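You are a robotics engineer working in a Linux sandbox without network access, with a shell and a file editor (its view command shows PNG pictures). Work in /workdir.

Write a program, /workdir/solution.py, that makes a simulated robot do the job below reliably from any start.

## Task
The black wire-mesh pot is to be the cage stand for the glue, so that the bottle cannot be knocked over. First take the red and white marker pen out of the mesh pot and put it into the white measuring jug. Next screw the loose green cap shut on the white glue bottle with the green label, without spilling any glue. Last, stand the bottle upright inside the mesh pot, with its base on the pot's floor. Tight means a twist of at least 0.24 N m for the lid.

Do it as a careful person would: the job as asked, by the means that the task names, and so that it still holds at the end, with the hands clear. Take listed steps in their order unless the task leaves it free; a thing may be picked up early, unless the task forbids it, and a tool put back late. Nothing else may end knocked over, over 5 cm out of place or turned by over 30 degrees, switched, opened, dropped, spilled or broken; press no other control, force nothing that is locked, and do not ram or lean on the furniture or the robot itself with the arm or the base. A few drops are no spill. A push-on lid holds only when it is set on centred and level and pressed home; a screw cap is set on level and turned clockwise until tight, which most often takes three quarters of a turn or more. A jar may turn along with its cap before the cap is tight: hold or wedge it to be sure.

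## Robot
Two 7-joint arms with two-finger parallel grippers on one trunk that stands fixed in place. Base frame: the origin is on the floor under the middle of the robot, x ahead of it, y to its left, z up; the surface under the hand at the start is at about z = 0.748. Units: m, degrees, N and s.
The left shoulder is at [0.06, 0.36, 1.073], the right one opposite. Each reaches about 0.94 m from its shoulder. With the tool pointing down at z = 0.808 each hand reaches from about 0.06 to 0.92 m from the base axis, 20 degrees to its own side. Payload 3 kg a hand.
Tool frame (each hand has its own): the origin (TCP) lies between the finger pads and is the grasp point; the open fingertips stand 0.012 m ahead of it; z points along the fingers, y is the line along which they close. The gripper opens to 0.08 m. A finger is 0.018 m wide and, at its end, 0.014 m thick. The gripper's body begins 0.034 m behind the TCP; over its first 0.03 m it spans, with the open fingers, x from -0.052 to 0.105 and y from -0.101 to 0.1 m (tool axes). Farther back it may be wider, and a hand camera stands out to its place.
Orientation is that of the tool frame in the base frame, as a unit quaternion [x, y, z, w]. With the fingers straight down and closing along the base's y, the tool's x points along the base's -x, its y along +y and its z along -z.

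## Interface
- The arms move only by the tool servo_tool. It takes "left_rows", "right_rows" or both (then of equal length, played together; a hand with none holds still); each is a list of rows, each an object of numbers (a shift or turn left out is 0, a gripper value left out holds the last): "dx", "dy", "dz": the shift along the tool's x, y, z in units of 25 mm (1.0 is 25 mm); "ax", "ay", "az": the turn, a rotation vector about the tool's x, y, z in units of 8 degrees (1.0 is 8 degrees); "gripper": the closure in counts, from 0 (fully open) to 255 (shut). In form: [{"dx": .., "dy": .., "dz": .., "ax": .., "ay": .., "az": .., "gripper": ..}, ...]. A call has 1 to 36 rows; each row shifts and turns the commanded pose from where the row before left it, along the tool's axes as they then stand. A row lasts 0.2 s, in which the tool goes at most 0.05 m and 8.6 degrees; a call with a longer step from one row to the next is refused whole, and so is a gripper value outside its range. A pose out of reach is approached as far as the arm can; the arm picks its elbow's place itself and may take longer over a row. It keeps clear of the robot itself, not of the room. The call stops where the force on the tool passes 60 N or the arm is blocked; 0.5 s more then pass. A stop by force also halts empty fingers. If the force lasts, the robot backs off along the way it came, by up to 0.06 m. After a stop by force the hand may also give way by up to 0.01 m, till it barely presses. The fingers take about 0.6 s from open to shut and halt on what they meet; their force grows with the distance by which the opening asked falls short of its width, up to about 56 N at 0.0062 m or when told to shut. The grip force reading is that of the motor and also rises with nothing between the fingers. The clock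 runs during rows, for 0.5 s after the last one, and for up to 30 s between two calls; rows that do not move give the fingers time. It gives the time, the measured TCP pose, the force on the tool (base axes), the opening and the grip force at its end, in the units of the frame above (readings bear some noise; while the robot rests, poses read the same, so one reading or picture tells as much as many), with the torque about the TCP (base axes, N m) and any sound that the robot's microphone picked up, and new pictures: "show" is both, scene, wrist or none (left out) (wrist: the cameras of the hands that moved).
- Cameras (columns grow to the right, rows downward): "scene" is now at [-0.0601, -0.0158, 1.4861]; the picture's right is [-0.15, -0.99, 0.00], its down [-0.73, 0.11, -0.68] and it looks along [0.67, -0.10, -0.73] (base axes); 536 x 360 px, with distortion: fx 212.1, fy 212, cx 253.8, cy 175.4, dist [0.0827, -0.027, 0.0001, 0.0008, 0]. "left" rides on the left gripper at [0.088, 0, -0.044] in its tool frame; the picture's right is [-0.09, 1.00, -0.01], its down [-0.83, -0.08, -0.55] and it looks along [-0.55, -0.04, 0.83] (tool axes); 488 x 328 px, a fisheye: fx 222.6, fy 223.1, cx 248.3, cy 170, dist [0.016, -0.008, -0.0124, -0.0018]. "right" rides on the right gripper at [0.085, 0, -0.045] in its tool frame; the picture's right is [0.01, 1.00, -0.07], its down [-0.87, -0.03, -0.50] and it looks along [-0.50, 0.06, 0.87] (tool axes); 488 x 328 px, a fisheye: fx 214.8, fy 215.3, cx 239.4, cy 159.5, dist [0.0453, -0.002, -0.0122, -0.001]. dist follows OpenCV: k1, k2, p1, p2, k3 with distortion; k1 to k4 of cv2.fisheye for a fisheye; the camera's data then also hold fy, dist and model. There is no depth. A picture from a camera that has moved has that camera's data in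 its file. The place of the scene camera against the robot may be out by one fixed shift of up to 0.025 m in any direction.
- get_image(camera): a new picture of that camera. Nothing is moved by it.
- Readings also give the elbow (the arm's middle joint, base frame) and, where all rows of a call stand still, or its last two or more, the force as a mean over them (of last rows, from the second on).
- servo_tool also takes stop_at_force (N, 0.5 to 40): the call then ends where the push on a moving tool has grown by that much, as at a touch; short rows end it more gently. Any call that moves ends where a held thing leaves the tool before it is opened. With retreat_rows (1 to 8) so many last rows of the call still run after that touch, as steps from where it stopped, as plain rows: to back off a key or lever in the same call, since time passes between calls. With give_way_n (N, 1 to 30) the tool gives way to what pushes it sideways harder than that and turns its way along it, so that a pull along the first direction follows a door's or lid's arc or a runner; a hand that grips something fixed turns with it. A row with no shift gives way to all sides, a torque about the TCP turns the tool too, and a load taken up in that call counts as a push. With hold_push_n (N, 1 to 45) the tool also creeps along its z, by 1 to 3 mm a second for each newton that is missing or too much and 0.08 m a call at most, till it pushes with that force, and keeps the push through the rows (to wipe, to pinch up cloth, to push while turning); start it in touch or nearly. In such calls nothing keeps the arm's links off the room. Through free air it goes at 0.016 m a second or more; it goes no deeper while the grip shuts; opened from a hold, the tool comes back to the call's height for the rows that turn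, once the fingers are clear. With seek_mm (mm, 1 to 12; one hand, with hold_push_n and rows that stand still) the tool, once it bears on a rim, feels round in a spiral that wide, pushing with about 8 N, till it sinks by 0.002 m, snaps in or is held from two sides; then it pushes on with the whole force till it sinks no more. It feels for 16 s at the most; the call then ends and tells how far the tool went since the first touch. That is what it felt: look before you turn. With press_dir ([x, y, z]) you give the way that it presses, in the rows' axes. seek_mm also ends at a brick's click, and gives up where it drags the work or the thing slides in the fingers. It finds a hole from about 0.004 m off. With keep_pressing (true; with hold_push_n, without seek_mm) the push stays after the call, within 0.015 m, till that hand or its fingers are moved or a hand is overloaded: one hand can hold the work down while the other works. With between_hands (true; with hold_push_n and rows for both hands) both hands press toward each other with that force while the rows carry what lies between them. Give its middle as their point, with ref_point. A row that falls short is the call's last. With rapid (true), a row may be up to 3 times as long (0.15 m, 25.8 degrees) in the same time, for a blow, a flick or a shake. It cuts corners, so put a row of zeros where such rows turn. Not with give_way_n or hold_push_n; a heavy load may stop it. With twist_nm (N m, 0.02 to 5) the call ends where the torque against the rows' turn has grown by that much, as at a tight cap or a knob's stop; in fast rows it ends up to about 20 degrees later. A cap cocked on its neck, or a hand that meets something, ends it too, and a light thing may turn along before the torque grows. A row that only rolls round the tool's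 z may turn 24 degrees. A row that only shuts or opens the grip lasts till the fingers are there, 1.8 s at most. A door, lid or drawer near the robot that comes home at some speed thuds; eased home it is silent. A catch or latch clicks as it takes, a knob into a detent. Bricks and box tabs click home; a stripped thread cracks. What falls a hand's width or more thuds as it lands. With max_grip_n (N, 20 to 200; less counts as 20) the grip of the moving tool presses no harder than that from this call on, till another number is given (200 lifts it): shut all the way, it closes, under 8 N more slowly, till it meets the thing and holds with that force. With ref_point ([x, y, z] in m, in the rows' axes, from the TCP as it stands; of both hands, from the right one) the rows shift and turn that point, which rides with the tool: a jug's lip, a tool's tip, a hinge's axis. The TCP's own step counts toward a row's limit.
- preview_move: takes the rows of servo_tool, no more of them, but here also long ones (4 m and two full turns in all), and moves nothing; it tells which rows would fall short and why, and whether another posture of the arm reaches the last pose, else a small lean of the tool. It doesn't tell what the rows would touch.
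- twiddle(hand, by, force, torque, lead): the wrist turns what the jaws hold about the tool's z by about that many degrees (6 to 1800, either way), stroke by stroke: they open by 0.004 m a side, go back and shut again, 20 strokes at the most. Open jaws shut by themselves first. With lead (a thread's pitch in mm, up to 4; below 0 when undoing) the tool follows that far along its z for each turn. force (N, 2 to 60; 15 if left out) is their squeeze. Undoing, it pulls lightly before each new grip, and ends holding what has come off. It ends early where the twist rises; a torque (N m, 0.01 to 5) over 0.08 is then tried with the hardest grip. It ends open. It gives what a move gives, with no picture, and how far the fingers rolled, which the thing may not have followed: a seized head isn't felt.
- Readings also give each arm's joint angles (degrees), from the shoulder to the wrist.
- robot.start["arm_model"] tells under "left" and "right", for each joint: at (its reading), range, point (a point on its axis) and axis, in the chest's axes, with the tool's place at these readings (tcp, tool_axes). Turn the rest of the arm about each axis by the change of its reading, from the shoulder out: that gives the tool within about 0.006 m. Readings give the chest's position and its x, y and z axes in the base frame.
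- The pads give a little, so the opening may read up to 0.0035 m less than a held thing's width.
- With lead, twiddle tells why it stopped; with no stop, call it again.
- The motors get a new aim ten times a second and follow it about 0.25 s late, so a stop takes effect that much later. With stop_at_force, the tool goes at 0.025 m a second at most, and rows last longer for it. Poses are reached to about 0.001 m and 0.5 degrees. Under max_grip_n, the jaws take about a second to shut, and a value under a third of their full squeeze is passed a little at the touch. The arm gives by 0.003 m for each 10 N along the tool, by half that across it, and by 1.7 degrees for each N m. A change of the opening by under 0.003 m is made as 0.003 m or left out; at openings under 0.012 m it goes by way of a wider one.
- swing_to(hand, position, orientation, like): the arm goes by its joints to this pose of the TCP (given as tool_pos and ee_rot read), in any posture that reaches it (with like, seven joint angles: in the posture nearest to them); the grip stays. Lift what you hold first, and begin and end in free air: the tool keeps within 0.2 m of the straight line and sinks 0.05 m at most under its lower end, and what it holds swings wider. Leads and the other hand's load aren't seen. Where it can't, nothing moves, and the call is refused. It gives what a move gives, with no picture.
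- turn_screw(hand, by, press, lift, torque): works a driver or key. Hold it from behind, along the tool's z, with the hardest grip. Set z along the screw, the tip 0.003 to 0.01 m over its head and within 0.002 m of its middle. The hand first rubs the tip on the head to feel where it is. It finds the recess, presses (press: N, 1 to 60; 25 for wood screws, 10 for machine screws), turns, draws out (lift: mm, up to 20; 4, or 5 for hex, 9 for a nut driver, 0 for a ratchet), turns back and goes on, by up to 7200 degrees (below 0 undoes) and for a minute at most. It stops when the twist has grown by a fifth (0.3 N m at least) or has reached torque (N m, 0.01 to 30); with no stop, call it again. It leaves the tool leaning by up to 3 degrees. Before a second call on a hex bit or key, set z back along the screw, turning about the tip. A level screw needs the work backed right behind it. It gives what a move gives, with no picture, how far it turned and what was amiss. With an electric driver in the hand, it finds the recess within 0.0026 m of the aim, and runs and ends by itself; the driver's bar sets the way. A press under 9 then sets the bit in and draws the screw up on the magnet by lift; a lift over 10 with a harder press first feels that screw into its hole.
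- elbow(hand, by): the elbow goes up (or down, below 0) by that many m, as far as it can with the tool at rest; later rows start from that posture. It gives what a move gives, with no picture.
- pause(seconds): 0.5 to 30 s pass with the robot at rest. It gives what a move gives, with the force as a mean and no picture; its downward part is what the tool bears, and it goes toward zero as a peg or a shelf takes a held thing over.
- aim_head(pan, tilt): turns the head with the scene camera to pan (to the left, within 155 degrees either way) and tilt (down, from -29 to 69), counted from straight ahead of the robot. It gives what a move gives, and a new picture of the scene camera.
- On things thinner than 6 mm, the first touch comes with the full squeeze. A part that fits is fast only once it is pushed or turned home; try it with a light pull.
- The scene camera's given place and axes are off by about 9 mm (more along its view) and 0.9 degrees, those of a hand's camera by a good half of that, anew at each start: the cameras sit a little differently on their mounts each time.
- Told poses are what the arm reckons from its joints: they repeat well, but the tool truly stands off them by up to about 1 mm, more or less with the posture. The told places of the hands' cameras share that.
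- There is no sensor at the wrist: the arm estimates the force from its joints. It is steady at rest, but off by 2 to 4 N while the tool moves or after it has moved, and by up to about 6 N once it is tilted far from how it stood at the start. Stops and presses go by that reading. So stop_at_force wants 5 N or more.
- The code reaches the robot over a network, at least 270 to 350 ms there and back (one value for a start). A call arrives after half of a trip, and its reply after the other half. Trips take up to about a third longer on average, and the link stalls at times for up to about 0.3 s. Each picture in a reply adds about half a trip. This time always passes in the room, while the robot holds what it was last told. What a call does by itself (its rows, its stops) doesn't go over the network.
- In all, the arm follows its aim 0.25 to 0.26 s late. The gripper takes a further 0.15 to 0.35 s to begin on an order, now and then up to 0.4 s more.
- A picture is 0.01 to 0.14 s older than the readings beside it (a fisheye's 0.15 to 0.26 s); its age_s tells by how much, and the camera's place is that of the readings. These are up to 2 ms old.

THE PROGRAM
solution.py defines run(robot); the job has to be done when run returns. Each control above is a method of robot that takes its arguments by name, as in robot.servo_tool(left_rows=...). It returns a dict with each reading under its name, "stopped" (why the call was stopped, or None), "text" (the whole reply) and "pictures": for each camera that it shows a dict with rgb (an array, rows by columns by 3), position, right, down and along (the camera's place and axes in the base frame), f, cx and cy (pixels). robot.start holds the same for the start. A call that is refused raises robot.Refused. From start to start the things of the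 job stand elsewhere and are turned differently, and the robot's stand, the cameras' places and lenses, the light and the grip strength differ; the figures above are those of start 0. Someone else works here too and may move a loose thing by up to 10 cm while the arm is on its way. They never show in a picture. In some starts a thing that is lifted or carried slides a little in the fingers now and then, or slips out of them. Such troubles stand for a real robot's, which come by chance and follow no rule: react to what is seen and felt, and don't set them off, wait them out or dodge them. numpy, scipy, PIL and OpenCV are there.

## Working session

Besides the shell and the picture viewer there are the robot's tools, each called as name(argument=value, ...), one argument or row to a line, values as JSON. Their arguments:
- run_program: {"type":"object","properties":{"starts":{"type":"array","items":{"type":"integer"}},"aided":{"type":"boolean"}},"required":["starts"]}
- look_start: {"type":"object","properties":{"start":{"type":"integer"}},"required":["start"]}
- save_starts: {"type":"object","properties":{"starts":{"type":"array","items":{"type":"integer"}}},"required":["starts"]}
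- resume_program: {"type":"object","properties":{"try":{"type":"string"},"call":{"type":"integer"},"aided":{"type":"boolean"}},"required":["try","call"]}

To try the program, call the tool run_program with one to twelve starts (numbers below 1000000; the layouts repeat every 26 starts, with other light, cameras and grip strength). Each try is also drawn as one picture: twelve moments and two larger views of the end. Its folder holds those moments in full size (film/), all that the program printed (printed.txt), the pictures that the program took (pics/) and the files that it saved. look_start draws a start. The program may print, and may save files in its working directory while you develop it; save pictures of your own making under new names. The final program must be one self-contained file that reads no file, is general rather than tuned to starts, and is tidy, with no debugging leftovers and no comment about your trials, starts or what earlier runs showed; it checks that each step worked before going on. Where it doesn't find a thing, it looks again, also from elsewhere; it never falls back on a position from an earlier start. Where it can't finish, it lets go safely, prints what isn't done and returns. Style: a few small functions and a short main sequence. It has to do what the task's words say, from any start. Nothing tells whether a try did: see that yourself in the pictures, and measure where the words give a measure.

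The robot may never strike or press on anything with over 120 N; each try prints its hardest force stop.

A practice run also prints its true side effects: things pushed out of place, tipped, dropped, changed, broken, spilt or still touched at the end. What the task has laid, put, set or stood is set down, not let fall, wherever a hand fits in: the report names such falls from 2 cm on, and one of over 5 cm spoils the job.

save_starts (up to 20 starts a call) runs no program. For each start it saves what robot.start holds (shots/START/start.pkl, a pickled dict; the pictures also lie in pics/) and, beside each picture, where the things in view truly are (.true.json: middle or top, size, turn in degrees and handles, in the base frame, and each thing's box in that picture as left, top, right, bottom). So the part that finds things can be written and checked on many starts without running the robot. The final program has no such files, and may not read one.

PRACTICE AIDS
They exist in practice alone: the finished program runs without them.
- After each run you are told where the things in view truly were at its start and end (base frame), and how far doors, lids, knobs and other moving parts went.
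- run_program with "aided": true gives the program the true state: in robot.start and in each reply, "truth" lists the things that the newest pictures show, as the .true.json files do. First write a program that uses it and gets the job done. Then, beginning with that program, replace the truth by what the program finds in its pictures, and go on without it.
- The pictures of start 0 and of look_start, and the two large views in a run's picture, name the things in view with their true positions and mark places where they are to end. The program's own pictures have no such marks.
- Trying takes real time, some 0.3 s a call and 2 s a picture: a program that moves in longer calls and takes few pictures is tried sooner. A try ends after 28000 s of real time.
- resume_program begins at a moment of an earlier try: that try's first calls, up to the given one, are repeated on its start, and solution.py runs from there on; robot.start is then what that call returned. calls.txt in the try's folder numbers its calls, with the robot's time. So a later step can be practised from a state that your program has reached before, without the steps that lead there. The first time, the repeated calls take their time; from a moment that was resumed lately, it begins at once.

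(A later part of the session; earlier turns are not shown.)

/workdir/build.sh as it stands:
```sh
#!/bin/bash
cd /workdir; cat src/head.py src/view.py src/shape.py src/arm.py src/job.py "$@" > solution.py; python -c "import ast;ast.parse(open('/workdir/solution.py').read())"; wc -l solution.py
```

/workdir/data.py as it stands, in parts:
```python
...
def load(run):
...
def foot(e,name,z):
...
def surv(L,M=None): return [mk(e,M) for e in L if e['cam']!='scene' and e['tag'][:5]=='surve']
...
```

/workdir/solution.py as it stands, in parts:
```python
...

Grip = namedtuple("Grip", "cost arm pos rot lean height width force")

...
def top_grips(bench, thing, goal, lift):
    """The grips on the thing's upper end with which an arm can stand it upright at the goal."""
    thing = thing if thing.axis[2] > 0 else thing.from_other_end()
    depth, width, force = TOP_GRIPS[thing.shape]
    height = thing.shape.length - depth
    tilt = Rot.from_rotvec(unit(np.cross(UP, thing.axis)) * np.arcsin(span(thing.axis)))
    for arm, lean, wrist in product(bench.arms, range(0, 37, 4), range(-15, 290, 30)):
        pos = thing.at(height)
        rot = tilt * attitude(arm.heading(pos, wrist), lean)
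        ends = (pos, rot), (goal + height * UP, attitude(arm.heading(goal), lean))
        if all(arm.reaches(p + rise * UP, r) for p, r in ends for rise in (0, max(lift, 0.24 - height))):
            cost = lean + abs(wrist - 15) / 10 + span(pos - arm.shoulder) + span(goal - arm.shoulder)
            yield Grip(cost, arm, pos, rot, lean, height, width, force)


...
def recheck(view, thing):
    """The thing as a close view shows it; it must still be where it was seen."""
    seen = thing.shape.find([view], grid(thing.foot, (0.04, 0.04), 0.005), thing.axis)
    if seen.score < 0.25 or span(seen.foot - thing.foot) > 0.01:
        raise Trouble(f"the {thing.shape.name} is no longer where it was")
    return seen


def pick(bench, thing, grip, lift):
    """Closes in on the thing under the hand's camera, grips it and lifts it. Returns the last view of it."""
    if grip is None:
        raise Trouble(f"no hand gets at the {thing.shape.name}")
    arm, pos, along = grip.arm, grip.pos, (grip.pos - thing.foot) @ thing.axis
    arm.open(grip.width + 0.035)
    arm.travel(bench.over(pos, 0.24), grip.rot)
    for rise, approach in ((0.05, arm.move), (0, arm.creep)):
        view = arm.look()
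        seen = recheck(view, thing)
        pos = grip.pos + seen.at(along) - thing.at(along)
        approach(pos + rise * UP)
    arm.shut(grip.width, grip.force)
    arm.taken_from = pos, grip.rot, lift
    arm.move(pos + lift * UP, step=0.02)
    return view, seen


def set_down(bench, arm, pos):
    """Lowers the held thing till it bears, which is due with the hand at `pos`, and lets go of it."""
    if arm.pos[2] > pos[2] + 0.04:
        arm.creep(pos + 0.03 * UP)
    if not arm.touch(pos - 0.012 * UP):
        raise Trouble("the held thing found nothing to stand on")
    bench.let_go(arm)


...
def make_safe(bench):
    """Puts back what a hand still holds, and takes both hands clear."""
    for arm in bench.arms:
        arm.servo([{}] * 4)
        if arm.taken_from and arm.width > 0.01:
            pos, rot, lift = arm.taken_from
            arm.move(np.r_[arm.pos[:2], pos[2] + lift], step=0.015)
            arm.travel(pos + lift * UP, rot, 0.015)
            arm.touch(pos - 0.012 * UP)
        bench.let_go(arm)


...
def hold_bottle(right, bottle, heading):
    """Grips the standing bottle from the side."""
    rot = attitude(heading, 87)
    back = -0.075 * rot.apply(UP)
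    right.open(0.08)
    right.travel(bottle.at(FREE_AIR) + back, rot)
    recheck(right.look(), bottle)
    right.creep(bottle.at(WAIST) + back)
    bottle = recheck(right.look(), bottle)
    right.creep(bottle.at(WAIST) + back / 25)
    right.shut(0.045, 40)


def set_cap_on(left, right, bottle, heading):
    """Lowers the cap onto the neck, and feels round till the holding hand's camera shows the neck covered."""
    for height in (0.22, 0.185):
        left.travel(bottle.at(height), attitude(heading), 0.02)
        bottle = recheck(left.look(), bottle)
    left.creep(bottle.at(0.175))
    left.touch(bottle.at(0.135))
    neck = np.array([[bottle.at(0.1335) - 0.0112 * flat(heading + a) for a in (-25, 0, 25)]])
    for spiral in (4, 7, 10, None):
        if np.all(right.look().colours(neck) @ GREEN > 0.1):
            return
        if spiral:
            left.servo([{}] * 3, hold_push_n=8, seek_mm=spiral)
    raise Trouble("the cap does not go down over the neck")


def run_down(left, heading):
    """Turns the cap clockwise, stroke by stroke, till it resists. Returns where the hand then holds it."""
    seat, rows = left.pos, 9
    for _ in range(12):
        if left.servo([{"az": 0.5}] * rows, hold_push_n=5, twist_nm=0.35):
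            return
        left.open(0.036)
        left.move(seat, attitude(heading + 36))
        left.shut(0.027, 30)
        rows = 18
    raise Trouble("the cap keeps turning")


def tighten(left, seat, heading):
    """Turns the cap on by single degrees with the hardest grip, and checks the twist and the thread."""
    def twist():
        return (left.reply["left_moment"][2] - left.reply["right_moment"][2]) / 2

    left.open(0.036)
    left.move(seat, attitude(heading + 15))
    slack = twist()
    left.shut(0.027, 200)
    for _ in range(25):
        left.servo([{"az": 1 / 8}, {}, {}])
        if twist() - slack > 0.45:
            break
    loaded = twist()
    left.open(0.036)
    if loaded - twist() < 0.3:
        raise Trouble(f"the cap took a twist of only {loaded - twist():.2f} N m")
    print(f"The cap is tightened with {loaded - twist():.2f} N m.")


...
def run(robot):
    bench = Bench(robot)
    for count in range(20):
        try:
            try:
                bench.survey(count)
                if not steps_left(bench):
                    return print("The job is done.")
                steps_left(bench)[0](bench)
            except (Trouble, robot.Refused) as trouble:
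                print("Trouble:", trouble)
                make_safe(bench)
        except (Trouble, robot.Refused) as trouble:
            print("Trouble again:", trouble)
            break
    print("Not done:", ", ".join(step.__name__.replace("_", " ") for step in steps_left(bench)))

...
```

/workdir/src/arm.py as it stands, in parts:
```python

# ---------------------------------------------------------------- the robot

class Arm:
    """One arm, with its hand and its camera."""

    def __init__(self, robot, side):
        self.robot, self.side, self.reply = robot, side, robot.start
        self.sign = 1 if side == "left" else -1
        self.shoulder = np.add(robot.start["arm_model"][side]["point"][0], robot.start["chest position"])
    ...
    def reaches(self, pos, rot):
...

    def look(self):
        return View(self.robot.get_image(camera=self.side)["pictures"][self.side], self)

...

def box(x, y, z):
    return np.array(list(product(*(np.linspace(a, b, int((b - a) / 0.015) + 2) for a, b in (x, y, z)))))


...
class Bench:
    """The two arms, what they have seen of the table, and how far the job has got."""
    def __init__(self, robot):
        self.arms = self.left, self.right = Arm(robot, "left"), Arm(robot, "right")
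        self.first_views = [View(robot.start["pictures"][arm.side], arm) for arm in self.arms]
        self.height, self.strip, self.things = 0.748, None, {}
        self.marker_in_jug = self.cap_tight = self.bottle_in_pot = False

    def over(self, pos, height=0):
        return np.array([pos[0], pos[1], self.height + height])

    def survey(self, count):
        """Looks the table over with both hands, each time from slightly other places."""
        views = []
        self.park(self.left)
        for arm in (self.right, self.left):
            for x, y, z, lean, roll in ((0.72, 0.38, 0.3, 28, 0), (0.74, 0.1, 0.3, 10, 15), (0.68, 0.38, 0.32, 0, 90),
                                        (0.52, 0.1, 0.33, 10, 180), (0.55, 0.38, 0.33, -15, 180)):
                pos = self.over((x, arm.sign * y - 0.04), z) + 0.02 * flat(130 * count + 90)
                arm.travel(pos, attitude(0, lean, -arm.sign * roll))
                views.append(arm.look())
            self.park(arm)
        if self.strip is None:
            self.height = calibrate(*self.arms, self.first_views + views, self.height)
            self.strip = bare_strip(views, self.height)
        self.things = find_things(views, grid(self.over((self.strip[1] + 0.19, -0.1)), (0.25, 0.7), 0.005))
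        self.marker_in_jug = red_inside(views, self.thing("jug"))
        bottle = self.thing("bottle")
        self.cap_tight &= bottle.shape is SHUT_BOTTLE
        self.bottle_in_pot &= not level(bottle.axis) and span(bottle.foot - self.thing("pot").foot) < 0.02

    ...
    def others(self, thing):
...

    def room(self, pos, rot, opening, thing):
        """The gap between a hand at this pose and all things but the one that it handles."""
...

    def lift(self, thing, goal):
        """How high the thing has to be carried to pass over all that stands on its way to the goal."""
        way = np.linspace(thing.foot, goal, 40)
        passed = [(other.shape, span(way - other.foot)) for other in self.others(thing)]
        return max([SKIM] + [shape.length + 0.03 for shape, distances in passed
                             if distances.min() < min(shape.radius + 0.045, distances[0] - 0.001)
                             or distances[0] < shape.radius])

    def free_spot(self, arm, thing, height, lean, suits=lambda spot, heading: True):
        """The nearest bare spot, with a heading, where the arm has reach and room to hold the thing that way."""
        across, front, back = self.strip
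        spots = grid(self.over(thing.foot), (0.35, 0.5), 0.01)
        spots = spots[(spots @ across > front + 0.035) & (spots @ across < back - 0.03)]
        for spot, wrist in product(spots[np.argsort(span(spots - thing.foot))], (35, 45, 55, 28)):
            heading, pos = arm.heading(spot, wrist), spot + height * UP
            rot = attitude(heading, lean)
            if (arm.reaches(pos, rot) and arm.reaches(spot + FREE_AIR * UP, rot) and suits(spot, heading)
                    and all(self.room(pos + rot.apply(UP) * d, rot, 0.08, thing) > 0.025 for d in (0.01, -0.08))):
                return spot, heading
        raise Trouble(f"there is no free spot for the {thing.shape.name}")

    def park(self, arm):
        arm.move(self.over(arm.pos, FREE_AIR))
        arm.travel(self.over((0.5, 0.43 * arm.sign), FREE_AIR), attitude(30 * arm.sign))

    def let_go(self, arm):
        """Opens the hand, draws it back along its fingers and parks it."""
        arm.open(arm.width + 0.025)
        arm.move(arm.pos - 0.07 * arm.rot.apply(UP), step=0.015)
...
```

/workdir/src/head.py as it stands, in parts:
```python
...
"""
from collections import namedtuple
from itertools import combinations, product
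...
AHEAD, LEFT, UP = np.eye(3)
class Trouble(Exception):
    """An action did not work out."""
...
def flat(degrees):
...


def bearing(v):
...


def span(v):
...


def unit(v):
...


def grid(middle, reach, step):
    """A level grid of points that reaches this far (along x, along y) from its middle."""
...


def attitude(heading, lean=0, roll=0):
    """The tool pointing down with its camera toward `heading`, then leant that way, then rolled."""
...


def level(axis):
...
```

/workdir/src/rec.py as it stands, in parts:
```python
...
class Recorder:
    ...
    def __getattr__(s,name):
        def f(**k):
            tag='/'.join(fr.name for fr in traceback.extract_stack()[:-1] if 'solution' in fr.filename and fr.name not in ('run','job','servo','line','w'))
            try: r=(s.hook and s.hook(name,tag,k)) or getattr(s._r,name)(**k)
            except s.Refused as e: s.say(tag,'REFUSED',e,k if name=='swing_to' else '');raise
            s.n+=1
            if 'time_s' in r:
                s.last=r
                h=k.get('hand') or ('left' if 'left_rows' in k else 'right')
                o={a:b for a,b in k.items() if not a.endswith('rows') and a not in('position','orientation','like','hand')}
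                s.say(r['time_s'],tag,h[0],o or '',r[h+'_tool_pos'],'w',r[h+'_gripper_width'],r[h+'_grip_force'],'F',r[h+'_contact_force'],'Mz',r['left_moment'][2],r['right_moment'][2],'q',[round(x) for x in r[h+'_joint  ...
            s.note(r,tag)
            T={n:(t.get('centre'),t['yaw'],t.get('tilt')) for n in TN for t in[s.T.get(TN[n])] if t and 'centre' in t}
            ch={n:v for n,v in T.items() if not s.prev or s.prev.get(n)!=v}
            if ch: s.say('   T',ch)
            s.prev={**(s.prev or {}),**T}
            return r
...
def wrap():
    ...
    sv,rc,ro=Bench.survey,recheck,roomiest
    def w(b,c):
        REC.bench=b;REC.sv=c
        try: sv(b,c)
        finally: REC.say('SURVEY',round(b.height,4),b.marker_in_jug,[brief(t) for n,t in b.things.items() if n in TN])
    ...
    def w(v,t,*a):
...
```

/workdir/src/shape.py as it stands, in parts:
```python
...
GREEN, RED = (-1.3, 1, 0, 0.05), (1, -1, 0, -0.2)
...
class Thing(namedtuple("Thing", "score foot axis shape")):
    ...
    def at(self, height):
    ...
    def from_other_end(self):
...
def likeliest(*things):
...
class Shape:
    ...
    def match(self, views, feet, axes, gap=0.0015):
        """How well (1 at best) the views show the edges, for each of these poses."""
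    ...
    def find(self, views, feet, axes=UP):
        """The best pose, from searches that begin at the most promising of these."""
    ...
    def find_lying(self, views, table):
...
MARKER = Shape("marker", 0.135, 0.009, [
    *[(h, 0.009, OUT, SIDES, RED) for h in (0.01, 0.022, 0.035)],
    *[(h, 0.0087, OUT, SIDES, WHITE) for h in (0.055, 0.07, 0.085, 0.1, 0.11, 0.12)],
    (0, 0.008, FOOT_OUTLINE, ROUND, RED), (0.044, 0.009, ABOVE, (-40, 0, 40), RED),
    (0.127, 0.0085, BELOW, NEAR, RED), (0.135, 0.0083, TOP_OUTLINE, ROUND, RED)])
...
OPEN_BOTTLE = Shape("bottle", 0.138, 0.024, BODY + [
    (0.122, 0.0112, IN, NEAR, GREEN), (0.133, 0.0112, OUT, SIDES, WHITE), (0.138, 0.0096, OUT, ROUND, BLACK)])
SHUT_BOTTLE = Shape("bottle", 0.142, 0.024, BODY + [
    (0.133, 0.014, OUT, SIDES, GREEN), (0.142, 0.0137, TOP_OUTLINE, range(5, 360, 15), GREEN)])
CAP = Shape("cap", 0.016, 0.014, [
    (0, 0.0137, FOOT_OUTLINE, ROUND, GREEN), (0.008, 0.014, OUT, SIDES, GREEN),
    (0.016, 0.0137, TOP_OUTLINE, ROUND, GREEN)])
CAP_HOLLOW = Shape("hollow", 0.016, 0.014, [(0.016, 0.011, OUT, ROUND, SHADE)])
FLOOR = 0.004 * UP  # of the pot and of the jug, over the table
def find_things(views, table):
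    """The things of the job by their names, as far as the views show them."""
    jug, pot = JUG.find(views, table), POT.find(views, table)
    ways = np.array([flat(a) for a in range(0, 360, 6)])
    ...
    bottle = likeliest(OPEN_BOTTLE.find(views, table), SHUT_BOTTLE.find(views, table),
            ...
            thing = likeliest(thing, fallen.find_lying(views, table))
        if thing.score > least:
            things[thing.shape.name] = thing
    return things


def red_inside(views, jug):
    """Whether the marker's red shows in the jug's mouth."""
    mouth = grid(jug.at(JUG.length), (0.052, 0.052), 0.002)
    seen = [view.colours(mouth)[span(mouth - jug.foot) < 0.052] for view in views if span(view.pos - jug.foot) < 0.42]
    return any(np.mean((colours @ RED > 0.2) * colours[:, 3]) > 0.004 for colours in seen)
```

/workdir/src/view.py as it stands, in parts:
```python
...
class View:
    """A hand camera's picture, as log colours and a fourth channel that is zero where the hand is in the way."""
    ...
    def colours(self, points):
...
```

```bash
cd /workdir && cp -r src src_014 && python - <<'E'
import re
p='src/arm.py';s=open(p).read()
a=s.index('    def look(self):');b=s.index('def box(x, y, z):')
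s=s[:a]+'''    def call(self, control, **arguments):
        try:
            return getattr(self.robot, control)(**arguments)
        except self.robot.Refused as refusal:
            raise Trouble(refusal)

    def look(self):
        return View(self.call("get_image", camera=self.side)["pictures"][self.side], self)

    def servo(self, rows, **options):
        """Plays the rows, and returns why they were stopped, if they were."""
        for i in range(0, len(rows), 36):
            self.reply = self.call("servo_tool", **{self.side + "_rows": rows[i:i + 36]}, **options)
            stopped = self.reply["stopped"]
            if self.taken_from and (self.width < EMPTY or "left the tool" in str(stopped)):
                self.taken_from = None
                raise Trouble(f"a thing slipped out of the {self.side} hand at {self.pos}")
            if stopped:
                return stopped

    def line(self, pos, rot, step, **options):
        """Goes straight toward a pose, and returns why it stopped short, if it did."""
        shift, spin = pos - self.pos, (self.rot.inv() * rot).as_rotvec(degrees=True)
        n = int(max(np.linalg.norm(shift) / step, np.linalg.norm(spin) / 8)) + 1
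        turned = self.rot * Rot.from_rotvec(np.outer(range(n), spin / n), degrees=True)
        rows = [dict(zip(("dx", "dy", "dz", "ax", "ay", "az"), np.r_[local / 0.025, spin / n / 8].tolist()))
                for local in turned.inv().apply(shift / n)]
        return self.servo(rows + [{}, {}], **options)

    def move(self, pos, rot=None, step=0.04, **options):
        rot = self.rot if rot is None else rot
        for slack in (0.0015, 0.005):
            stopped = self.line(pos, rot, step, **options)
            if stopped:
                raise Trouble(stopped)
            if np.linalg.norm(pos - self.pos) < slack:
                return
        raise Trouble(f"the {self.side} hand does not get to {pos.round(2)}")

    def creep(self, pos):
        """A slow move close to things, which gives up if it meets any."""
        self.move(pos, step=0.005, stop_at_force=10)

    def touch(self, pos):
        """Goes toward a place and tells whether the hand came to bear; a stop counts once it recurs on the spot."""
        start = np.inf
        while np.linalg.norm(self.pos - start) > 0.002:
            start = self.pos
            if not self.line(pos, self.rot, 0.003, stop_at_force=6):
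                return False
        return True

    def travel(self, pos, rot, step=0.04):
        """A straight move that may turn the hand by any amount."""
        turn = self.sign * (self.wrist(pos, rot) - self.wrist(self.pos, self.rot))
        if abs(turn) > 100:
            self.move((self.pos + pos) / 2, Rot.from_rotvec(turn / 2 * UP, degrees=True) * self.rot, step)
        self.move(pos, rot, step)

    def swing(self, pos, rot):
        """A move through free air that ends with the elbow up."""
        posture = [45, 25, 0, 110, -125, 60, -30] if level(rot.apply(UP)) else [-10, 0, 0, 120, 0, 60, -160]
        self.reply = self.call("swing_to", hand=self.side, position=pos.tolist(), orientation=rot.as_quat().tolist(),
                               like=posture)
        self.move(pos, rot)

    def open(self, width):
        self.taken_from = None
        self.servo([{"gripper": max(0, 255 * (1 - width / 0.08))}, {}, {}])

    def shut(self, force):
        self.servo([{"gripper": 255}, {}, {}], max_grip_n=force)

    def grip(self, width, force):
        self.shut(force)
        if abs(self.width - width) > 0.004:
            raise Trouble(f"the {self.side} hand shut to {self.width:.3f} m, not to {width:.3f} m")

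    def let_go(self):
        """Opens the hand and draws it back along its fingers."""
        self.open(self.width + 0.025)
        self.move(self.pos - 0.048 * self.rot.apply(UP), step=0.015)


'''+s[b:]
s=s.replace('''# ---------------------------------------------------------------- the robot

''','''# ---------------------------------------------------------------- the robot

FREE_AIR = 0.32  # over the table, where a hand can swing about
SKIM = 0.01  # the lift of a thing that has nothing to pass over
EMPTY = 0.008  # a hand that shuts further than this holds nothing


''')
a=s.index('    def lift(self, thing, goal):')
s=s[:a]+'''    def lift(self, thing, goal):
        """How high the thing has to be carried to pass over all that stands on its way, or on that of a low hand."""
        middle, lifts = thing.at(thing.shape.length / 2), [SKIM]
        for other in self.others(thing):
            gaps = span(np.linspace(middle, goal, 40) - other.foot) - other.shape.radius
            if gaps.min() < (0.14 if middle[2] < self.height + 0.03 else np.clip(gaps[0] - 0.001, 0, 0.045)):
                lifts.append(other.shape.length + 0.03)
        return max(lifts)

    def free_spot(self, arm, thing, height, lean, suits=lambda spot, heading: True):
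        """A bare spot near the thing and off the edge, with a heading, where the arm can hold the thing that way."""
        across, front, back = self.strip
        spots = grid(self.over(thing.foot), (0.35, 0.5), 0.01)
        spots = spots[(spots @ across > front + 0.035) & (spots @ across < back - 0.03)]
        costs = span(spots - thing.foot) + 2 * np.maximum(front + 0.11 - spots @ across, 0)
        for spot, wrist in product(spots[np.argsort(costs)], (35, 45, 55, 28)):
            heading, pos = arm.heading(spot, wrist), spot + height * UP
            rot = attitude(heading, lean)
            if (arm.reaches(pos, rot) and arm.reaches(spot + FREE_AIR * UP, rot) and suits(spot, heading)
                    and all(self.room(pos + rot.apply(UP) * d, rot, 0.08, thing) > 0.025 for d in (0.01, -0.08))):
                return spot, heading
        raise Trouble(f"there is no free spot for the {thing.shape.name}")

    def park(self, arm):
        arm.move(self.over(arm.pos, FREE_AIR))
        arm.open(0.08)
        arm.swing(self.over((0.55, 0.43 * arm.sign), FREE_AIR), attitude(30 * arm.sign))
'''
open(p,'w').write(s)

p='src/shape.py';s=open(p).read()
s=s.replace('''        if thing.score > least:
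            things[thing.shape.name] = thing
    return things
''','''        if thing.score > least:
            things[thing.shape.name] = mouth_first(views, thing) if thing.shape is CAP else thing
    return things


def mouth_first(views, cap):
    """The cap with its foot at its open end."""
    other = cap.from_other_end()
    at_top, at_foot = (CAP_HOLLOW.match([view for view in views if unit(view.pos - end.foot) @ end.axis > 0.25],
                                        end.foot[None], end.axis)[0] for end in (cap, other))
    return other if at_top > (at_foot if level(cap.axis) else 0.5) else cap
''')
open(p,'w').write(s)
E
cat > src/job.py <<'E'


# ---------------------------------------------------------------- picking and placing

TOP_GRIPS = {MARKER: (0.009, 0.017, 20), OPEN_BOTTLE: (0.004, 0.022, 20), SHUT_BOTTLE: (0.007, 0.0275, 40),
             CAP: (0, 0.027, 30)}  # depth under the upper end, width, force
SIDE_GRIPS = {MARKER: (0.06, 0.08, 0.1, 0.12), SHUT_BOTTLE: (0.06, 0.08), CAP: (0.008,)}  # distances from the foot

Grip = namedtuple("Grip", "cost arm pos rot lean height width force")


def roomiest(bench, thing, grips):
    """The cheapest of these grips, counting a lack of room as a cost."""
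    rooms = [(grip, bench.room(grip.pos, grip.rot, grip.width + 0.035, thing)) for grip in grips]
    fitting = [grip._replace(cost=grip.cost + 3000 * max(0, 0.015 - room)) for grip, room in rooms if room > 0.002]
    if not fitting:
        raise Trouble(f"no hand gets at the {thing.shape.name}")
    return min(fitting, key=lambda grip: grip.cost)


def top_grips(bench, thing, goal, lift):
    """The grips on the thing's upper end with which an arm can stand it upright at the goal."""
    thing = thing if thing.axis[2] > 0 else thing.from_other_end()
    depth, width, force = TOP_GRIPS[thing.shape]
    height = thing.shape.length - depth
    tilt = Rot.from_rotvec(unit(np.cross(UP, thing.axis)) * np.arcsin(span(thing.axis)))
    for arm, lean, wrist in product(bench.arms, range(0, 37, 4), range(-15, 290, 30)):
        pos = thing.at(height)
        rot = tilt * attitude(arm.heading(pos, wrist), lean)
        ends = (pos, rot), (goal + height * UP, attitude(arm.heading(goal), lean))
        if all(arm.reaches(p + rise * UP, r) for p, r in ends for rise in (0, max(lift, 0.24 - height))):
            cost = lean + abs(wrist - 15) / 10 + span(pos - arm.shoulder) + span(goal - arm.shoulder)
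            yield Grip(cost, arm, pos, rot, lean, height, width, force)


def side_grips(bench, thing):
    """The grips across a fallen thing, with the camera on the side that is to come up."""
    shape = thing.shape
    ends = [thing, thing.from_other_end()] if shape is MARKER else [thing]
    skews = range(-30, 31, 15) if level(thing.axis) else range(-180, 180, 20)
    leans = range(-22, 31, 10) if shape is CAP else (-15, -3)
    for arm, end, height, skew, lean in product(bench.arms, ends, SIDE_GRIPS[shape], skews, leans):
        pos, rot = end.at(height) + 0.008 * UP, attitude(bearing(end.axis) + skew, lean)
        if arm.reaches(pos, rot) and arm.reaches(bench.over(pos, 0.24), rot):
            cost = lean + abs(skew) * level(thing.axis) + 100 * height + 10 * span(pos - arm.shoulder)
            yield Grip(cost + abs(arm.wrist(pos, rot) - 35) / 30, arm, pos, rot, lean, height,
                       2 * shape.radius - 0.002, 40)


def recheck(view, thing):
    """The thing as a close view shows it; it must still be where it was seen."""
    seen = thing.shape.find([view], grid(thing.foot, (0.04, 0.04), 0.005), thing.axis)
    if seen.score < 0.25 or span(seen.foot - thing.foot) > 0.01:
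        raise Trouble(f"the {thing.shape.name} is no longer where it was")
    return seen


def pick(bench, thing, grip, lift):
    """Closes in on the thing under the hand's camera, grips it and lifts it."""
    arm, along = grip.arm, (grip.pos - thing.foot) @ thing.axis
    arm.open(grip.width + 0.035)
    arm.travel(bench.over(grip.pos, 0.24), grip.rot)
    for rise, approach in ((0.05, arm.move), (0, arm.creep)):
        pos = grip.pos + recheck(arm.look(), thing).at(along) - thing.at(along)
        approach(pos + rise * UP)
    arm.grip(grip.width, grip.force)
    arm.taken_from = pos, grip.rot, lift
    arm.move(pos + lift * UP, step=0.02)


def fetch(bench, thing, goal):
    """Takes the thing by its upper end and brings it over the goal. Returns the grip."""
    lift = bench.lift(thing, goal)
    grip = roomiest(bench, thing, top_grips(bench, thing, goal, lift))
    pick(bench, thing, grip, lift)
    grip.arm.travel(goal + (grip.height + lift) * UP, attitude(grip.arm.heading(goal), grip.lean), 0.015)
    return grip


def set_down(arm, pos):
    """Lowers the held thing till it bears, which is due with the hand at `pos`, and lets go till the hand is empty."""
    if arm.pos[2] > pos[2] + 0.04:
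        arm.creep(pos + 0.03 * UP)
    if not arm.touch(pos - 0.012 * UP):
        raise Trouble("the held thing found nothing to stand on")
    pos = arm.pos
    for _ in range(8):
        arm.let_go()
        arm.shut(20)
        if arm.width < EMPTY:
            return
        arm.creep(pos + 0.001 * UP)
    raise Trouble(f"a thing clings to the {arm.side} hand")


def put_into(bench, thing, vessel):
    grip = fetch(bench, thing, vessel.foot + FLOOR)
    arm = grip.arm
    pos = recheck(arm.look(), vessel).at(grip.height) + FLOOR
    arm.move(np.r_[pos[:2], arm.pos[2]])
    arm.creep(pos + 0.08 * UP)
    recheck(arm.look(), vessel)
    set_down(arm, pos)


def stand_up(bench, thing):
    """Gives a fallen thing a quarter turn toward upright at a free spot. The cap tips the last of it by itself."""
    grip = roomiest(bench, thing, side_grips(bench, thing))
    arm = grip.arm
    height, lean = (0.018, 55) if thing.shape is CAP else (grip.height, grip.lean + 90)

    def suits(spot, heading):
        pos, rot = spot + height * UP, attitude(heading, grip.lean)
        return arm.reaches(pos, rot) and arm.reaches(pos + 0.15 * UP, rot) and bench.room(pos, rot, 0.08, thing) > 0.04

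    spot, heading = bench.free_spot(arm, thing, height, lean, suits)
    lift = max(bench.lift(thing, spot), height + 0.01)
    pick(bench, thing, grip, lift)
    arm.travel(np.r_[spot[:2], arm.pos[2]], attitude(heading, grip.lean), 0.015)
    arm.move(spot + (height + 0.025) * UP, attitude(heading, lean), 0.015)
    set_down(arm, spot + height * UP)


def make_safe(bench):
    """Puts back what a hand still holds, and takes both hands clear."""
    for arm in bench.arms:
        if arm.taken_from:
            pos, rot, lift = arm.taken_from
            arm.move(np.r_[arm.pos[:2], pos[2] + lift], step=0.015)
            arm.travel(pos + lift * UP, rot, 0.015)
            set_down(arm, pos)
        else:
            arm.let_go()
        bench.park(arm)


# ---------------------------------------------------------------- the cap

WAIST = 0.06  # the height at which the bottle is held against the cap's twist
HOVER = 0.185  # the height of the hand that brings the cap


def hold_bottle(right, bottle, heading):
    """Grips the standing bottle from the side."""
    rot = attitude(heading, 87)
    back = -0.075 * rot.apply(UP)
    right.swing(bottle.at(FREE_AIR) + back, rot)
    recheck(right.look(), bottle)
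    right.creep(bottle.at(WAIST) + back)
    bottle = recheck(right.look(), bottle)
    right.creep(bottle.at(WAIST) + back / 25)
    right.grip(0.045, 40)


def set_cap_on(left, right, bottle, heading):
    """Lowers the cap onto the neck, and feels round till the holding hand's camera shows the neck covered."""
    left.move(np.r_[left.pos[:2], bottle.at(HOVER)[2]], step=0.02)
    left.travel(bottle.at(HOVER), attitude(heading), 0.02)
    bottle = recheck(left.look(), bottle)
    left.creep(bottle.at(HOVER - 0.012))
    left.touch(bottle.at(0.135))
    neck = np.array([[bottle.at(0.1335) - 0.0112 * flat(heading + a) for a in (-25, 0, 25)]])
    for spiral in (4, 7, 10, None):
        if np.all(right.look().colours(neck) @ GREEN > 0.1):
            return
        if spiral:
            left.servo([{}] * 3, hold_push_n=8, seek_mm=spiral)
    raise Trouble("the cap does not go down over the neck")


def run_down(left, seat, heading):
    """Turns the cap clockwise, stroke by stroke, till it resists."""
    for rows in [9] + [18] * 11:
        if left.servo([{"az": 0.5}] * rows, hold_push_n=5, twist_nm=0.35):
            return
        left.open(0.036)
        left.move(seat, attitude(heading + 36))
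        left.grip(0.027, 30)
    raise Trouble("the cap keeps turning")


def tighten(left, seat, heading):
    """Turns the cap on by single degrees with the hardest grip, and measures the twist that it takes."""
    def twist():
        return (left.reply["left_moment"][2] - left.reply["right_moment"][2]) / 2

    left.open(0.036)
    left.move(seat, attitude(heading + 15))
    slack = twist()
    left.grip(0.027, 200)
    for _ in range(25):
        left.servo([{"az": 1 / 8}, {}, {}])
        if twist() - slack > 0.5:
            break
    loaded = twist()
    left.open(0.036)
    if loaded - twist() < 0.33:
        raise Trouble("the cap does not get tight")
    print(f"The cap is tightened with {loaded - twist():.2f} N m.")


def screw_shut(bench, bottle, cap, heading):
    """Screws the cap on; without `cap` it sits on the neck already. One that is hard to get at is only shifted."""
    left, right = bench.arms
    if cap:
        spot, _ = bench.free_spot(left, cap._replace(foot=bottle.foot), CAP.length, 0,
                                  lambda spot, _: (spot - bottle.foot) @ flat(heading + 90) > 0.22)
        grip = fetch(bench, cap, spot)
        if grip.arm is right or grip.lean:
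            return set_down(grip.arm, spot + grip.height * UP)
        left.taken_from = spot + grip.height * UP, left.rot, HOVER
        hold_bottle(right, bottle, heading)
        set_cap_on(left, right, bottle, heading)
    else:
        hold_bottle(right, bottle, heading)
        pick(bench, bottle, Grip(0, left, bottle.at(0.142), attitude(heading), 0, 0.142, 0.027, 30), 0)
    seat = bench.over(left.pos, 0.141)
    run_down(left, seat, heading)
    tighten(left, seat, heading)
    bench.cap_tight = True


# ---------------------------------------------------------------- the job

def marker_into_jug(bench):
    marker = bench.thing("marker")
    if level(marker.axis):
        return stand_up(bench, marker)
    put_into(bench, marker, bench.thing("jug"))


def cap_onto_bottle(bench):
    """Does the next thing that capping needs: rights the bottle or the cap, shifts the bottle, or screws it shut."""
    bottle = bench.thing("bottle")
    cap = bench.thing("cap") if bottle.shape is OPEN_BOTTLE else None
    for thing in (bottle, cap):
        if thing and thing.axis[2] < 0.9:
            return stand_up(bench, thing)

    def suits(spot, heading):
        return bench.left.reaches(spot + 0.22 * UP, attitude(heading - 36)) and (
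            not cap or bench.lift(bottle, spot) == SKIM)

    spot, heading = bench.free_spot(bench.right, bottle, WAIST, 87, suits)
    if span(spot - bottle.foot) < 0.015:
        return screw_shut(bench, bottle, cap, heading)
    grip = fetch(bench, bottle, spot)
    set_down(grip.arm, spot + grip.height * UP)


def bottle_into_pot(bench):
    bottle, pot = bench.thing("bottle"), bench.thing("pot")
    bench.cap_tight = False  # unless the bottle arrives without a fall
    put_into(bench, bottle, pot)
    bench.cap_tight = bench.bottle_in_pot = True


def steps_left(bench):
    steps = ((marker_into_jug, bench.marker_in_jug), (cap_onto_bottle, bench.cap_tight),
             (bottle_into_pot, bench.bottle_in_pot))
    return [step for step, done in steps if not done]


def attempt(action, bench):
    """Runs the action and tells whether it worked out."""
    try:
        action(bench)
        return True
    except Trouble as trouble:
        print("Trouble:", trouble)
        bench.troubles[str(trouble)] += 1
        return False


def run(robot):
    bench = Bench(robot)
    while bench.surveys < 30 and max(bench.troubles.values(), default=0) < 4:
        if attempt(Bench.survey, bench):
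            if not steps_left(bench):
                return print("The job is done.")
            attempt(steps_left(bench)[0], bench)
        if not attempt(make_safe, bench) and not attempt(make_safe, bench):
            break
    print("Not done:", ", ".join(step.__name__.replace("_", " ") for step in steps_left(bench)) or "the last check")
E
python - <<'E'
p='/workdir/src/arm.py';s=open(p).read()
s=s.replace('''        self.marker_in_jug = self.cap_tight = self.bottle_in_pot = False
''','''        self.marker_in_jug = self.cap_tight = self.bottle_in_pot = False
        self.surveys, self.troubles = 0, Counter()
''').replace('def survey(self, count):','def survey(self):').replace('''        views = []
        self.park(self.left)''','''        views = []
        self.surveys += 1
        self.park(self.left)''').replace('130 * count + 90','130 * self.surveys - 40')
open(p,'w').write(s)
p='/workdir/src/head.py';s=open(p).read()
s=s.replace('import namedtuple','import Counter, namedtuple');open(p,'w').write(s)
p='/workdir/src/rec.py';s=open(p).read()
s=s.replace('def w(b,c):','def w(b):').replace('REC.sv=c','REC.sv=b.surveys').replace('sv(b,c)','sv(b)').replace("'line','w')","'line','w','call','attempt')")
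open(p,'w').write(s)
E
cat > t14.py <<'E'
from data import *
for run in ('014_start10','014_start17','014_start13'):
    L=load('runs/'+run);M=L[0]['cal'];last=None
    for sv in sorted({e['sv'] for e in L}):
        E=[e for e in L if e['sv']==sv and e['tag'][:5]=='surve']
        if not E: continue
        t=E[-1]['T']['lid']
        if t['centre']==last or t['centre'][2]>0.8 or t['centre'][2]<0.7: continue
        last=t['centre'];V=surv(E,M);tb=grid(np.r_[t['centre'][:2],M['z']],(0.03,0.03),0.005)
        c=CAP.find(V,tb);l=CAP.find_lying(V,tb);c0=c.score
        if c.score<0.75: c=likeliest(c,l)
        sc=[(CAP_HOLLOW.match(vs:=[v for v in V if unit(v.pos-e.foot)@e.axis>0.25],e.foot[None],e.axis)[0].round(2),sum(span(v.pos-e.foot)<.42 for v in vs)) for e in (c,c.from_other_end())]
        print(run,sv,t['centre'],t['yaw'],t.get('tilt'),round(c0,2),round(l.score,2),sc,mouth_first(V,c).axis)
E
python t14.py
```

```text
014_start10 0 [0.7, 0.299, 0.759] -34.0 0 0.82 0.77 [(np.float64(-0.28), np.int64(5)), (np.float64(0.0), 0)] [0. 0. 1.]
014_start10 4 [0.761, 0.336, 0.759] -76.0 180 0.87 0.8 [(np.float64(0.93), np.int64(4)), (np.float64(0.0), 0)] [-0. -0. -1.]
014_start10 5 [0.761, 0.334, 0.759] -76.0 180 0.89 0.8 [(np.float64(0.94), np.int64(5)), (np.float64(0.0), 0)] [-0. -0. -1.]
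014_start10 6 [0.751, 0.34, 0.759] -10.0 180 0.88 0.82 [(np.float64(0.93), np.int64(4)), (np.float64(0.0), 0)] [-0. -0. -1.]
014_start10 8 [0.76, 0.341, 0.765] -66.0 90 0.43 0.89 [(np.float64(0.72), np.int64(1)), (np.float64(0.0), 0)] [ 0.9144  0.4047 -0.    ]
014_start10 9 [0.868, 0.348, 0.766] -84.0 90 0.56 0.84 [(np.float64(0.34), np.int64(2)), (np.float64(0.0), 0)] [ 0.9984  0.0563 -0.    ]
014_start17 0 [0.696, 0.198, 0.76] -80.0 0 0.91 0.64 [(np.float64(-0.25), np.int64(6)), (np.float64(0.0), 0)] [0. 0. 1.]
014_start17 5 [0.656, 0.169, 0.76] -81.0 0 0.91 0.68 [(np.float64(-0.27), np.int64(7)), (np.float64(0.0), 0)] [0. 0. 1.]
014_start17 6 [0.651, 0.173, 0.76] -82.0 0 0.91 0.66 [(np.float64(-0.24), np.int64(7)), (np.float64(0.0), 0)] [0. 0. 1.]
014_start17 7 [0.651, 0.17, 0.76] -80.0 0 0.91 0.68 [(np.float64(-0.27), np.int64(7)), (np.float64(0.0), 0)] [0. 0. 1.]
014_start17 8 [0.606, 0.16, 0.76] -89.0 0 0.91 0.71 [(np.float64(-0.3), np.int64(7)), (np.float64(0.0), 0)] [0. 0. 1.]
014_start13 0 [0.703, 0.227, 0.766] -82.0 0 0.91 0.71 [(np.float64(-0.19), np.int64(6)), (np.float64(0.0), 0)] [0. 0. 1.]
014_start13 5 [0.677, 0.217, 0.766] -54.0 0 0.91 0.72 [(np.float64(-0.09), np.int64(7)), (np.float64(0.0), 0)] [0. 0. 1.]
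```

```bash
cd /workdir && python - <<'E'
p='/workdir/src/arm.py';s=open(p).read()
s=s.replace('''        """Goes toward a place and tells whether the hand came to bear; a stop counts once it recurs on the spot."""
        start = np.inf
        while np.linalg.norm(self.pos - start) > 0.002:
            start = self.pos
''','''        """Goes down toward a place and tells whether the hand came to bear; a stop counts once it recurs."""
        start = np.inf
        while start - self.pos[2] > 0.002:
            start = self.pos[2]
''')
open(p,'w').write(s)
E
cat > tr.sh <<'E'
#!/bin/bash
# usage: tr.sh run from to
awk -v a=${2:-0} -v b=${3:-99999} '$1>=a && $1<=b' /workdir/runs/$1/trace.txt | grep -v -E " survey/|/park/" | sed -E "s/cap_onto_bottle\///;s/marker_into_jug\///;s/bottle_into_pot\///;s/screw_shut\///;s/\/move / /;s/\{'[a-z_]+'.*\} \[/[/;s/, /,/g;s/stopped in row/STOP/;s/ \((left|right) hand\): the//" | cut -c1-${4:-190}
E
chmod +x tr.sh; ./build.sh src/rec.py
```

```text
854 solution.py
```

run_program(
  starts=[13,10,17,23],
  aided=true,
)

```text
start 13: the program ran to its end; ended at 685 s after 336 calls; force stops 0; side effects: none; picture: runs/016_start13/film.png
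truly, at the start (base frame, m): marker pen middle [0.605, -0.244, 0.83], turned -127.0 degrees; measuring jug middle [0.627, -0.462, 0.831], turned 126.0 degrees; glue bottle middle [0.728, -0.13, 0.827], turned -146.0 degrees; pen pot top [0.596, -0.229, 0.762], turned 127.0 degrees; pen pot middle [0.596, -0.229, 0.807], turned 127.0 degrees; lid middle [0.703, 0.227, 0.766], turned -82.0 degrees
truly, at the end (base frame, m): marker pen middle [0.639, -0.478, 0.83], turned -118.0 degrees; measuring jug middle [0.627, -0.462, 0.831], turned 126.0 degrees; glue bottle middle [0.593, -0.229, 0.831], turned -152.0 degrees; pen pot top [0.597, -0.229, 0.762], turned 127.0 degrees; lid middle [0.593, -0.229, 0.896], turned -12.0 degrees; pen pot middle [0.597, -0.229, 0.807], turned 127.0 degrees; rinsing bowl middle [0.847, -0.474, 0.788], turned -132.0 degrees
truly, parts that move: heat tool switch slides from 0 (shut) to 14 (open) mm: 0 at the start, 0 to 0 on the way, 0 at the end; paint box lid turns from 0 (shut) to 122 (open) degrees: 122 at the start, 122 to 122 on the way, 122 at the end; art book cover turns from 0 (shut) to 180 (open) degrees: -0 at the start, -0 to -0 on the way, -0 at the end
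The cap is tightened with 0.47 N m.
The job is done.

start 10: the program ran to its end; ended at 973 s after 484 calls; force stops 0; side effects: none; picture: runs/016_start10/film.png
truly, at the start (base frame, m): marker pen middle [0.831, 0.037, 0.822], turned -55.0 degrees; measuring jug middle [0.799, -0.38, 0.823], turned -131.0 degrees; glue bottle middle [0.754, 0.234, 0.82], turned -162.0 degrees; pen pot top [0.814, 0.034, 0.755], turned -161.0 degrees
truly, at the end (base frame, m): marker pen middle [0.809, -0.368, 0.822], turned -78.0 degrees; measuring jug middle [0.799, -0.38, 0.823], turned -131.0 degrees; glue bottle middle [0.814, 0.036, 0.824], turned -172.0 degrees; pen pot top [0.814, 0.034, 0.755], turned -161.0 degrees
truly, parts that move: paint box lid turns from 0 (shut) to 122 (open) degrees: 122 at the start, 122 to 122 on the way, 122 at the end; heat tool switch slides from 0 (shut) to 14 (open) mm: 0 at the start, 0 to 0 on the way, 0 at the end; art book cover turns from 0 (shut) to 180 (open) degrees: -0 at the start, -0 to -0 on the way, -0 at the end
Trouble: a thing slipped out of the right hand at [0.8287 0.0354 0.9431]
Trouble: the cap does not get tight
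The cap is tightened with 0.50 N m.
The job is done.

start 17: the program ran to its end; ended at 596 s after 287 calls; force stops 0; side effects: glue bottle is still touched; picture: runs/016_start17/film.png
truly, at the start (base frame, m): marker pen middle [0.72, -0.174, 0.824], turned 80.0 degrees; measuring jug middle [0.664, -0.649, 0.825], turned -161.0 degrees; glue bottle middle [0.761, -0.053, 0.821], turned 64.0 degrees; pen pot top [0.734, -0.183, 0.756], turned -26.0 degrees; lid middle [0.696, 0.198, 0.76], turned -80.0 degrees
truly, at the end (base frame, m): marker pen middle [0.677, -0.645, 0.824], turned 56.0 degrees; measuring jug middle [0.664, -0.649, 0.825], turned -161.0 degrees; glue bottle middle [0.743, -0.032, 0.821], turned 65.0 degrees; pen pot top [0.734, -0.183, 0.756], turned -26.0 degrees; lid middle [0.744, -0.033, 0.886], turned 0.0 degrees; pen pot middle [0.734, -0.183, 0.801], turned -26.0 degrees; paint box lid middle [0.96, -0.065, 0.813], turned to 122.0 degrees (shut 0.0, open 122.0); watercolour paint box middle [1.036, -0.061, 0.767], turned -87.0 degrees; small dipper cup middle [1.047, 0.062, 0.779], turned -95.0 degrees; sponge middle [0.867, -0.331, 0.77]; flowered water mug middle [1.017, -0.214, 0.805], turned -113.0 degrees; felt pen middle [0.956, 0.324, 0.76], turned -97.0 degrees; backing board middle [1.162, -0.069, 0.756], turned -95.0 degrees; flat paper bag middle [1.17, -0.067, 0.758], its own corners [[1.049, 0.013, 0.758], [1.062, -0.163, 0.759], [1.279, -0.154, 0.76], [1.266, 0.034, 0.76]], 100% lying open; felt pen cap middle [1.006, 0.317, 0.76], turned -97.0 degrees
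truly, parts that move: paint box lid turns from 0 (shut) to 122 (open) degrees: 122 at the start, 122 to 122 on the way, 122 at the end; heat tool switch slides from 0 (shut) to 14 (open) mm: 0 at the start, 0 to 0 on the way, 0 at the end; art book cover turns from 0 (shut) to 180 (open) degrees: -0 at the start, -0 to -0 on the way, -0 at the end
The cap is tightened with 0.57 N m.
Trouble: the left hand does not get to [ 0.74 -0.03  1.07]
Trouble: the left hand does not get to [ 0.74 -0.03  1.09]
Not done: bottle into pot

start 23: the program ran to its end; ended at 701 s after 335 calls; force stops 0; side effects: none; picture: runs/016_start23/film.png
truly, at the start (base frame, m): marker pen middle [0.564, -0.271, 0.818], turned 113.0 degrees; measuring jug middle [0.637, -0.583, 0.819], turned -2.0 degrees; glue bottle middle [0.776, -0.155, 0.815], turned -106.0 degrees; pen pot top [0.581, -0.271, 0.75], turned 6.0 degrees; pen pot middle [0.581, -0.271, 0.795], turned 6.0 degrees
truly, at the end (base frame, m): marker pen middle [0.621, -0.584, 0.818], turned 35.0 degrees; measuring jug middle [0.637, -0.583, 0.819], turned -2.0 degrees; glue bottle middle [0.581, -0.27, 0.819], turned -110.0 degrees; pen pot top [0.581, -0.271, 0.75], turned 6.0 degrees; lid middle [0.581, -0.27, 0.884], turned 21.0 degrees; pen pot middle [0.581, -0.271, 0.795], turned 6.0 degrees; sponge middle [0.817, -0.322, 0.765]; rinsing bowl middle [0.852, -0.513, 0.779], turned -35.0 degrees
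truly, parts that move: heat tool switch slides from 0 (shut) to 14 (open) mm: 0 at the start, 0 to 0 on the way, 0 at the end; paint box lid turns from 0 (shut) to 122 (open) degrees: 122 at the start, 122 to 122 on the way, 122 at the end; art book cover turns from 0 (shut) to 180 (open) degrees: -0 at the start, -0 to -0 on the way, -0 at the end
The cap is tightened with 0.57 N m.
The job is done.
```

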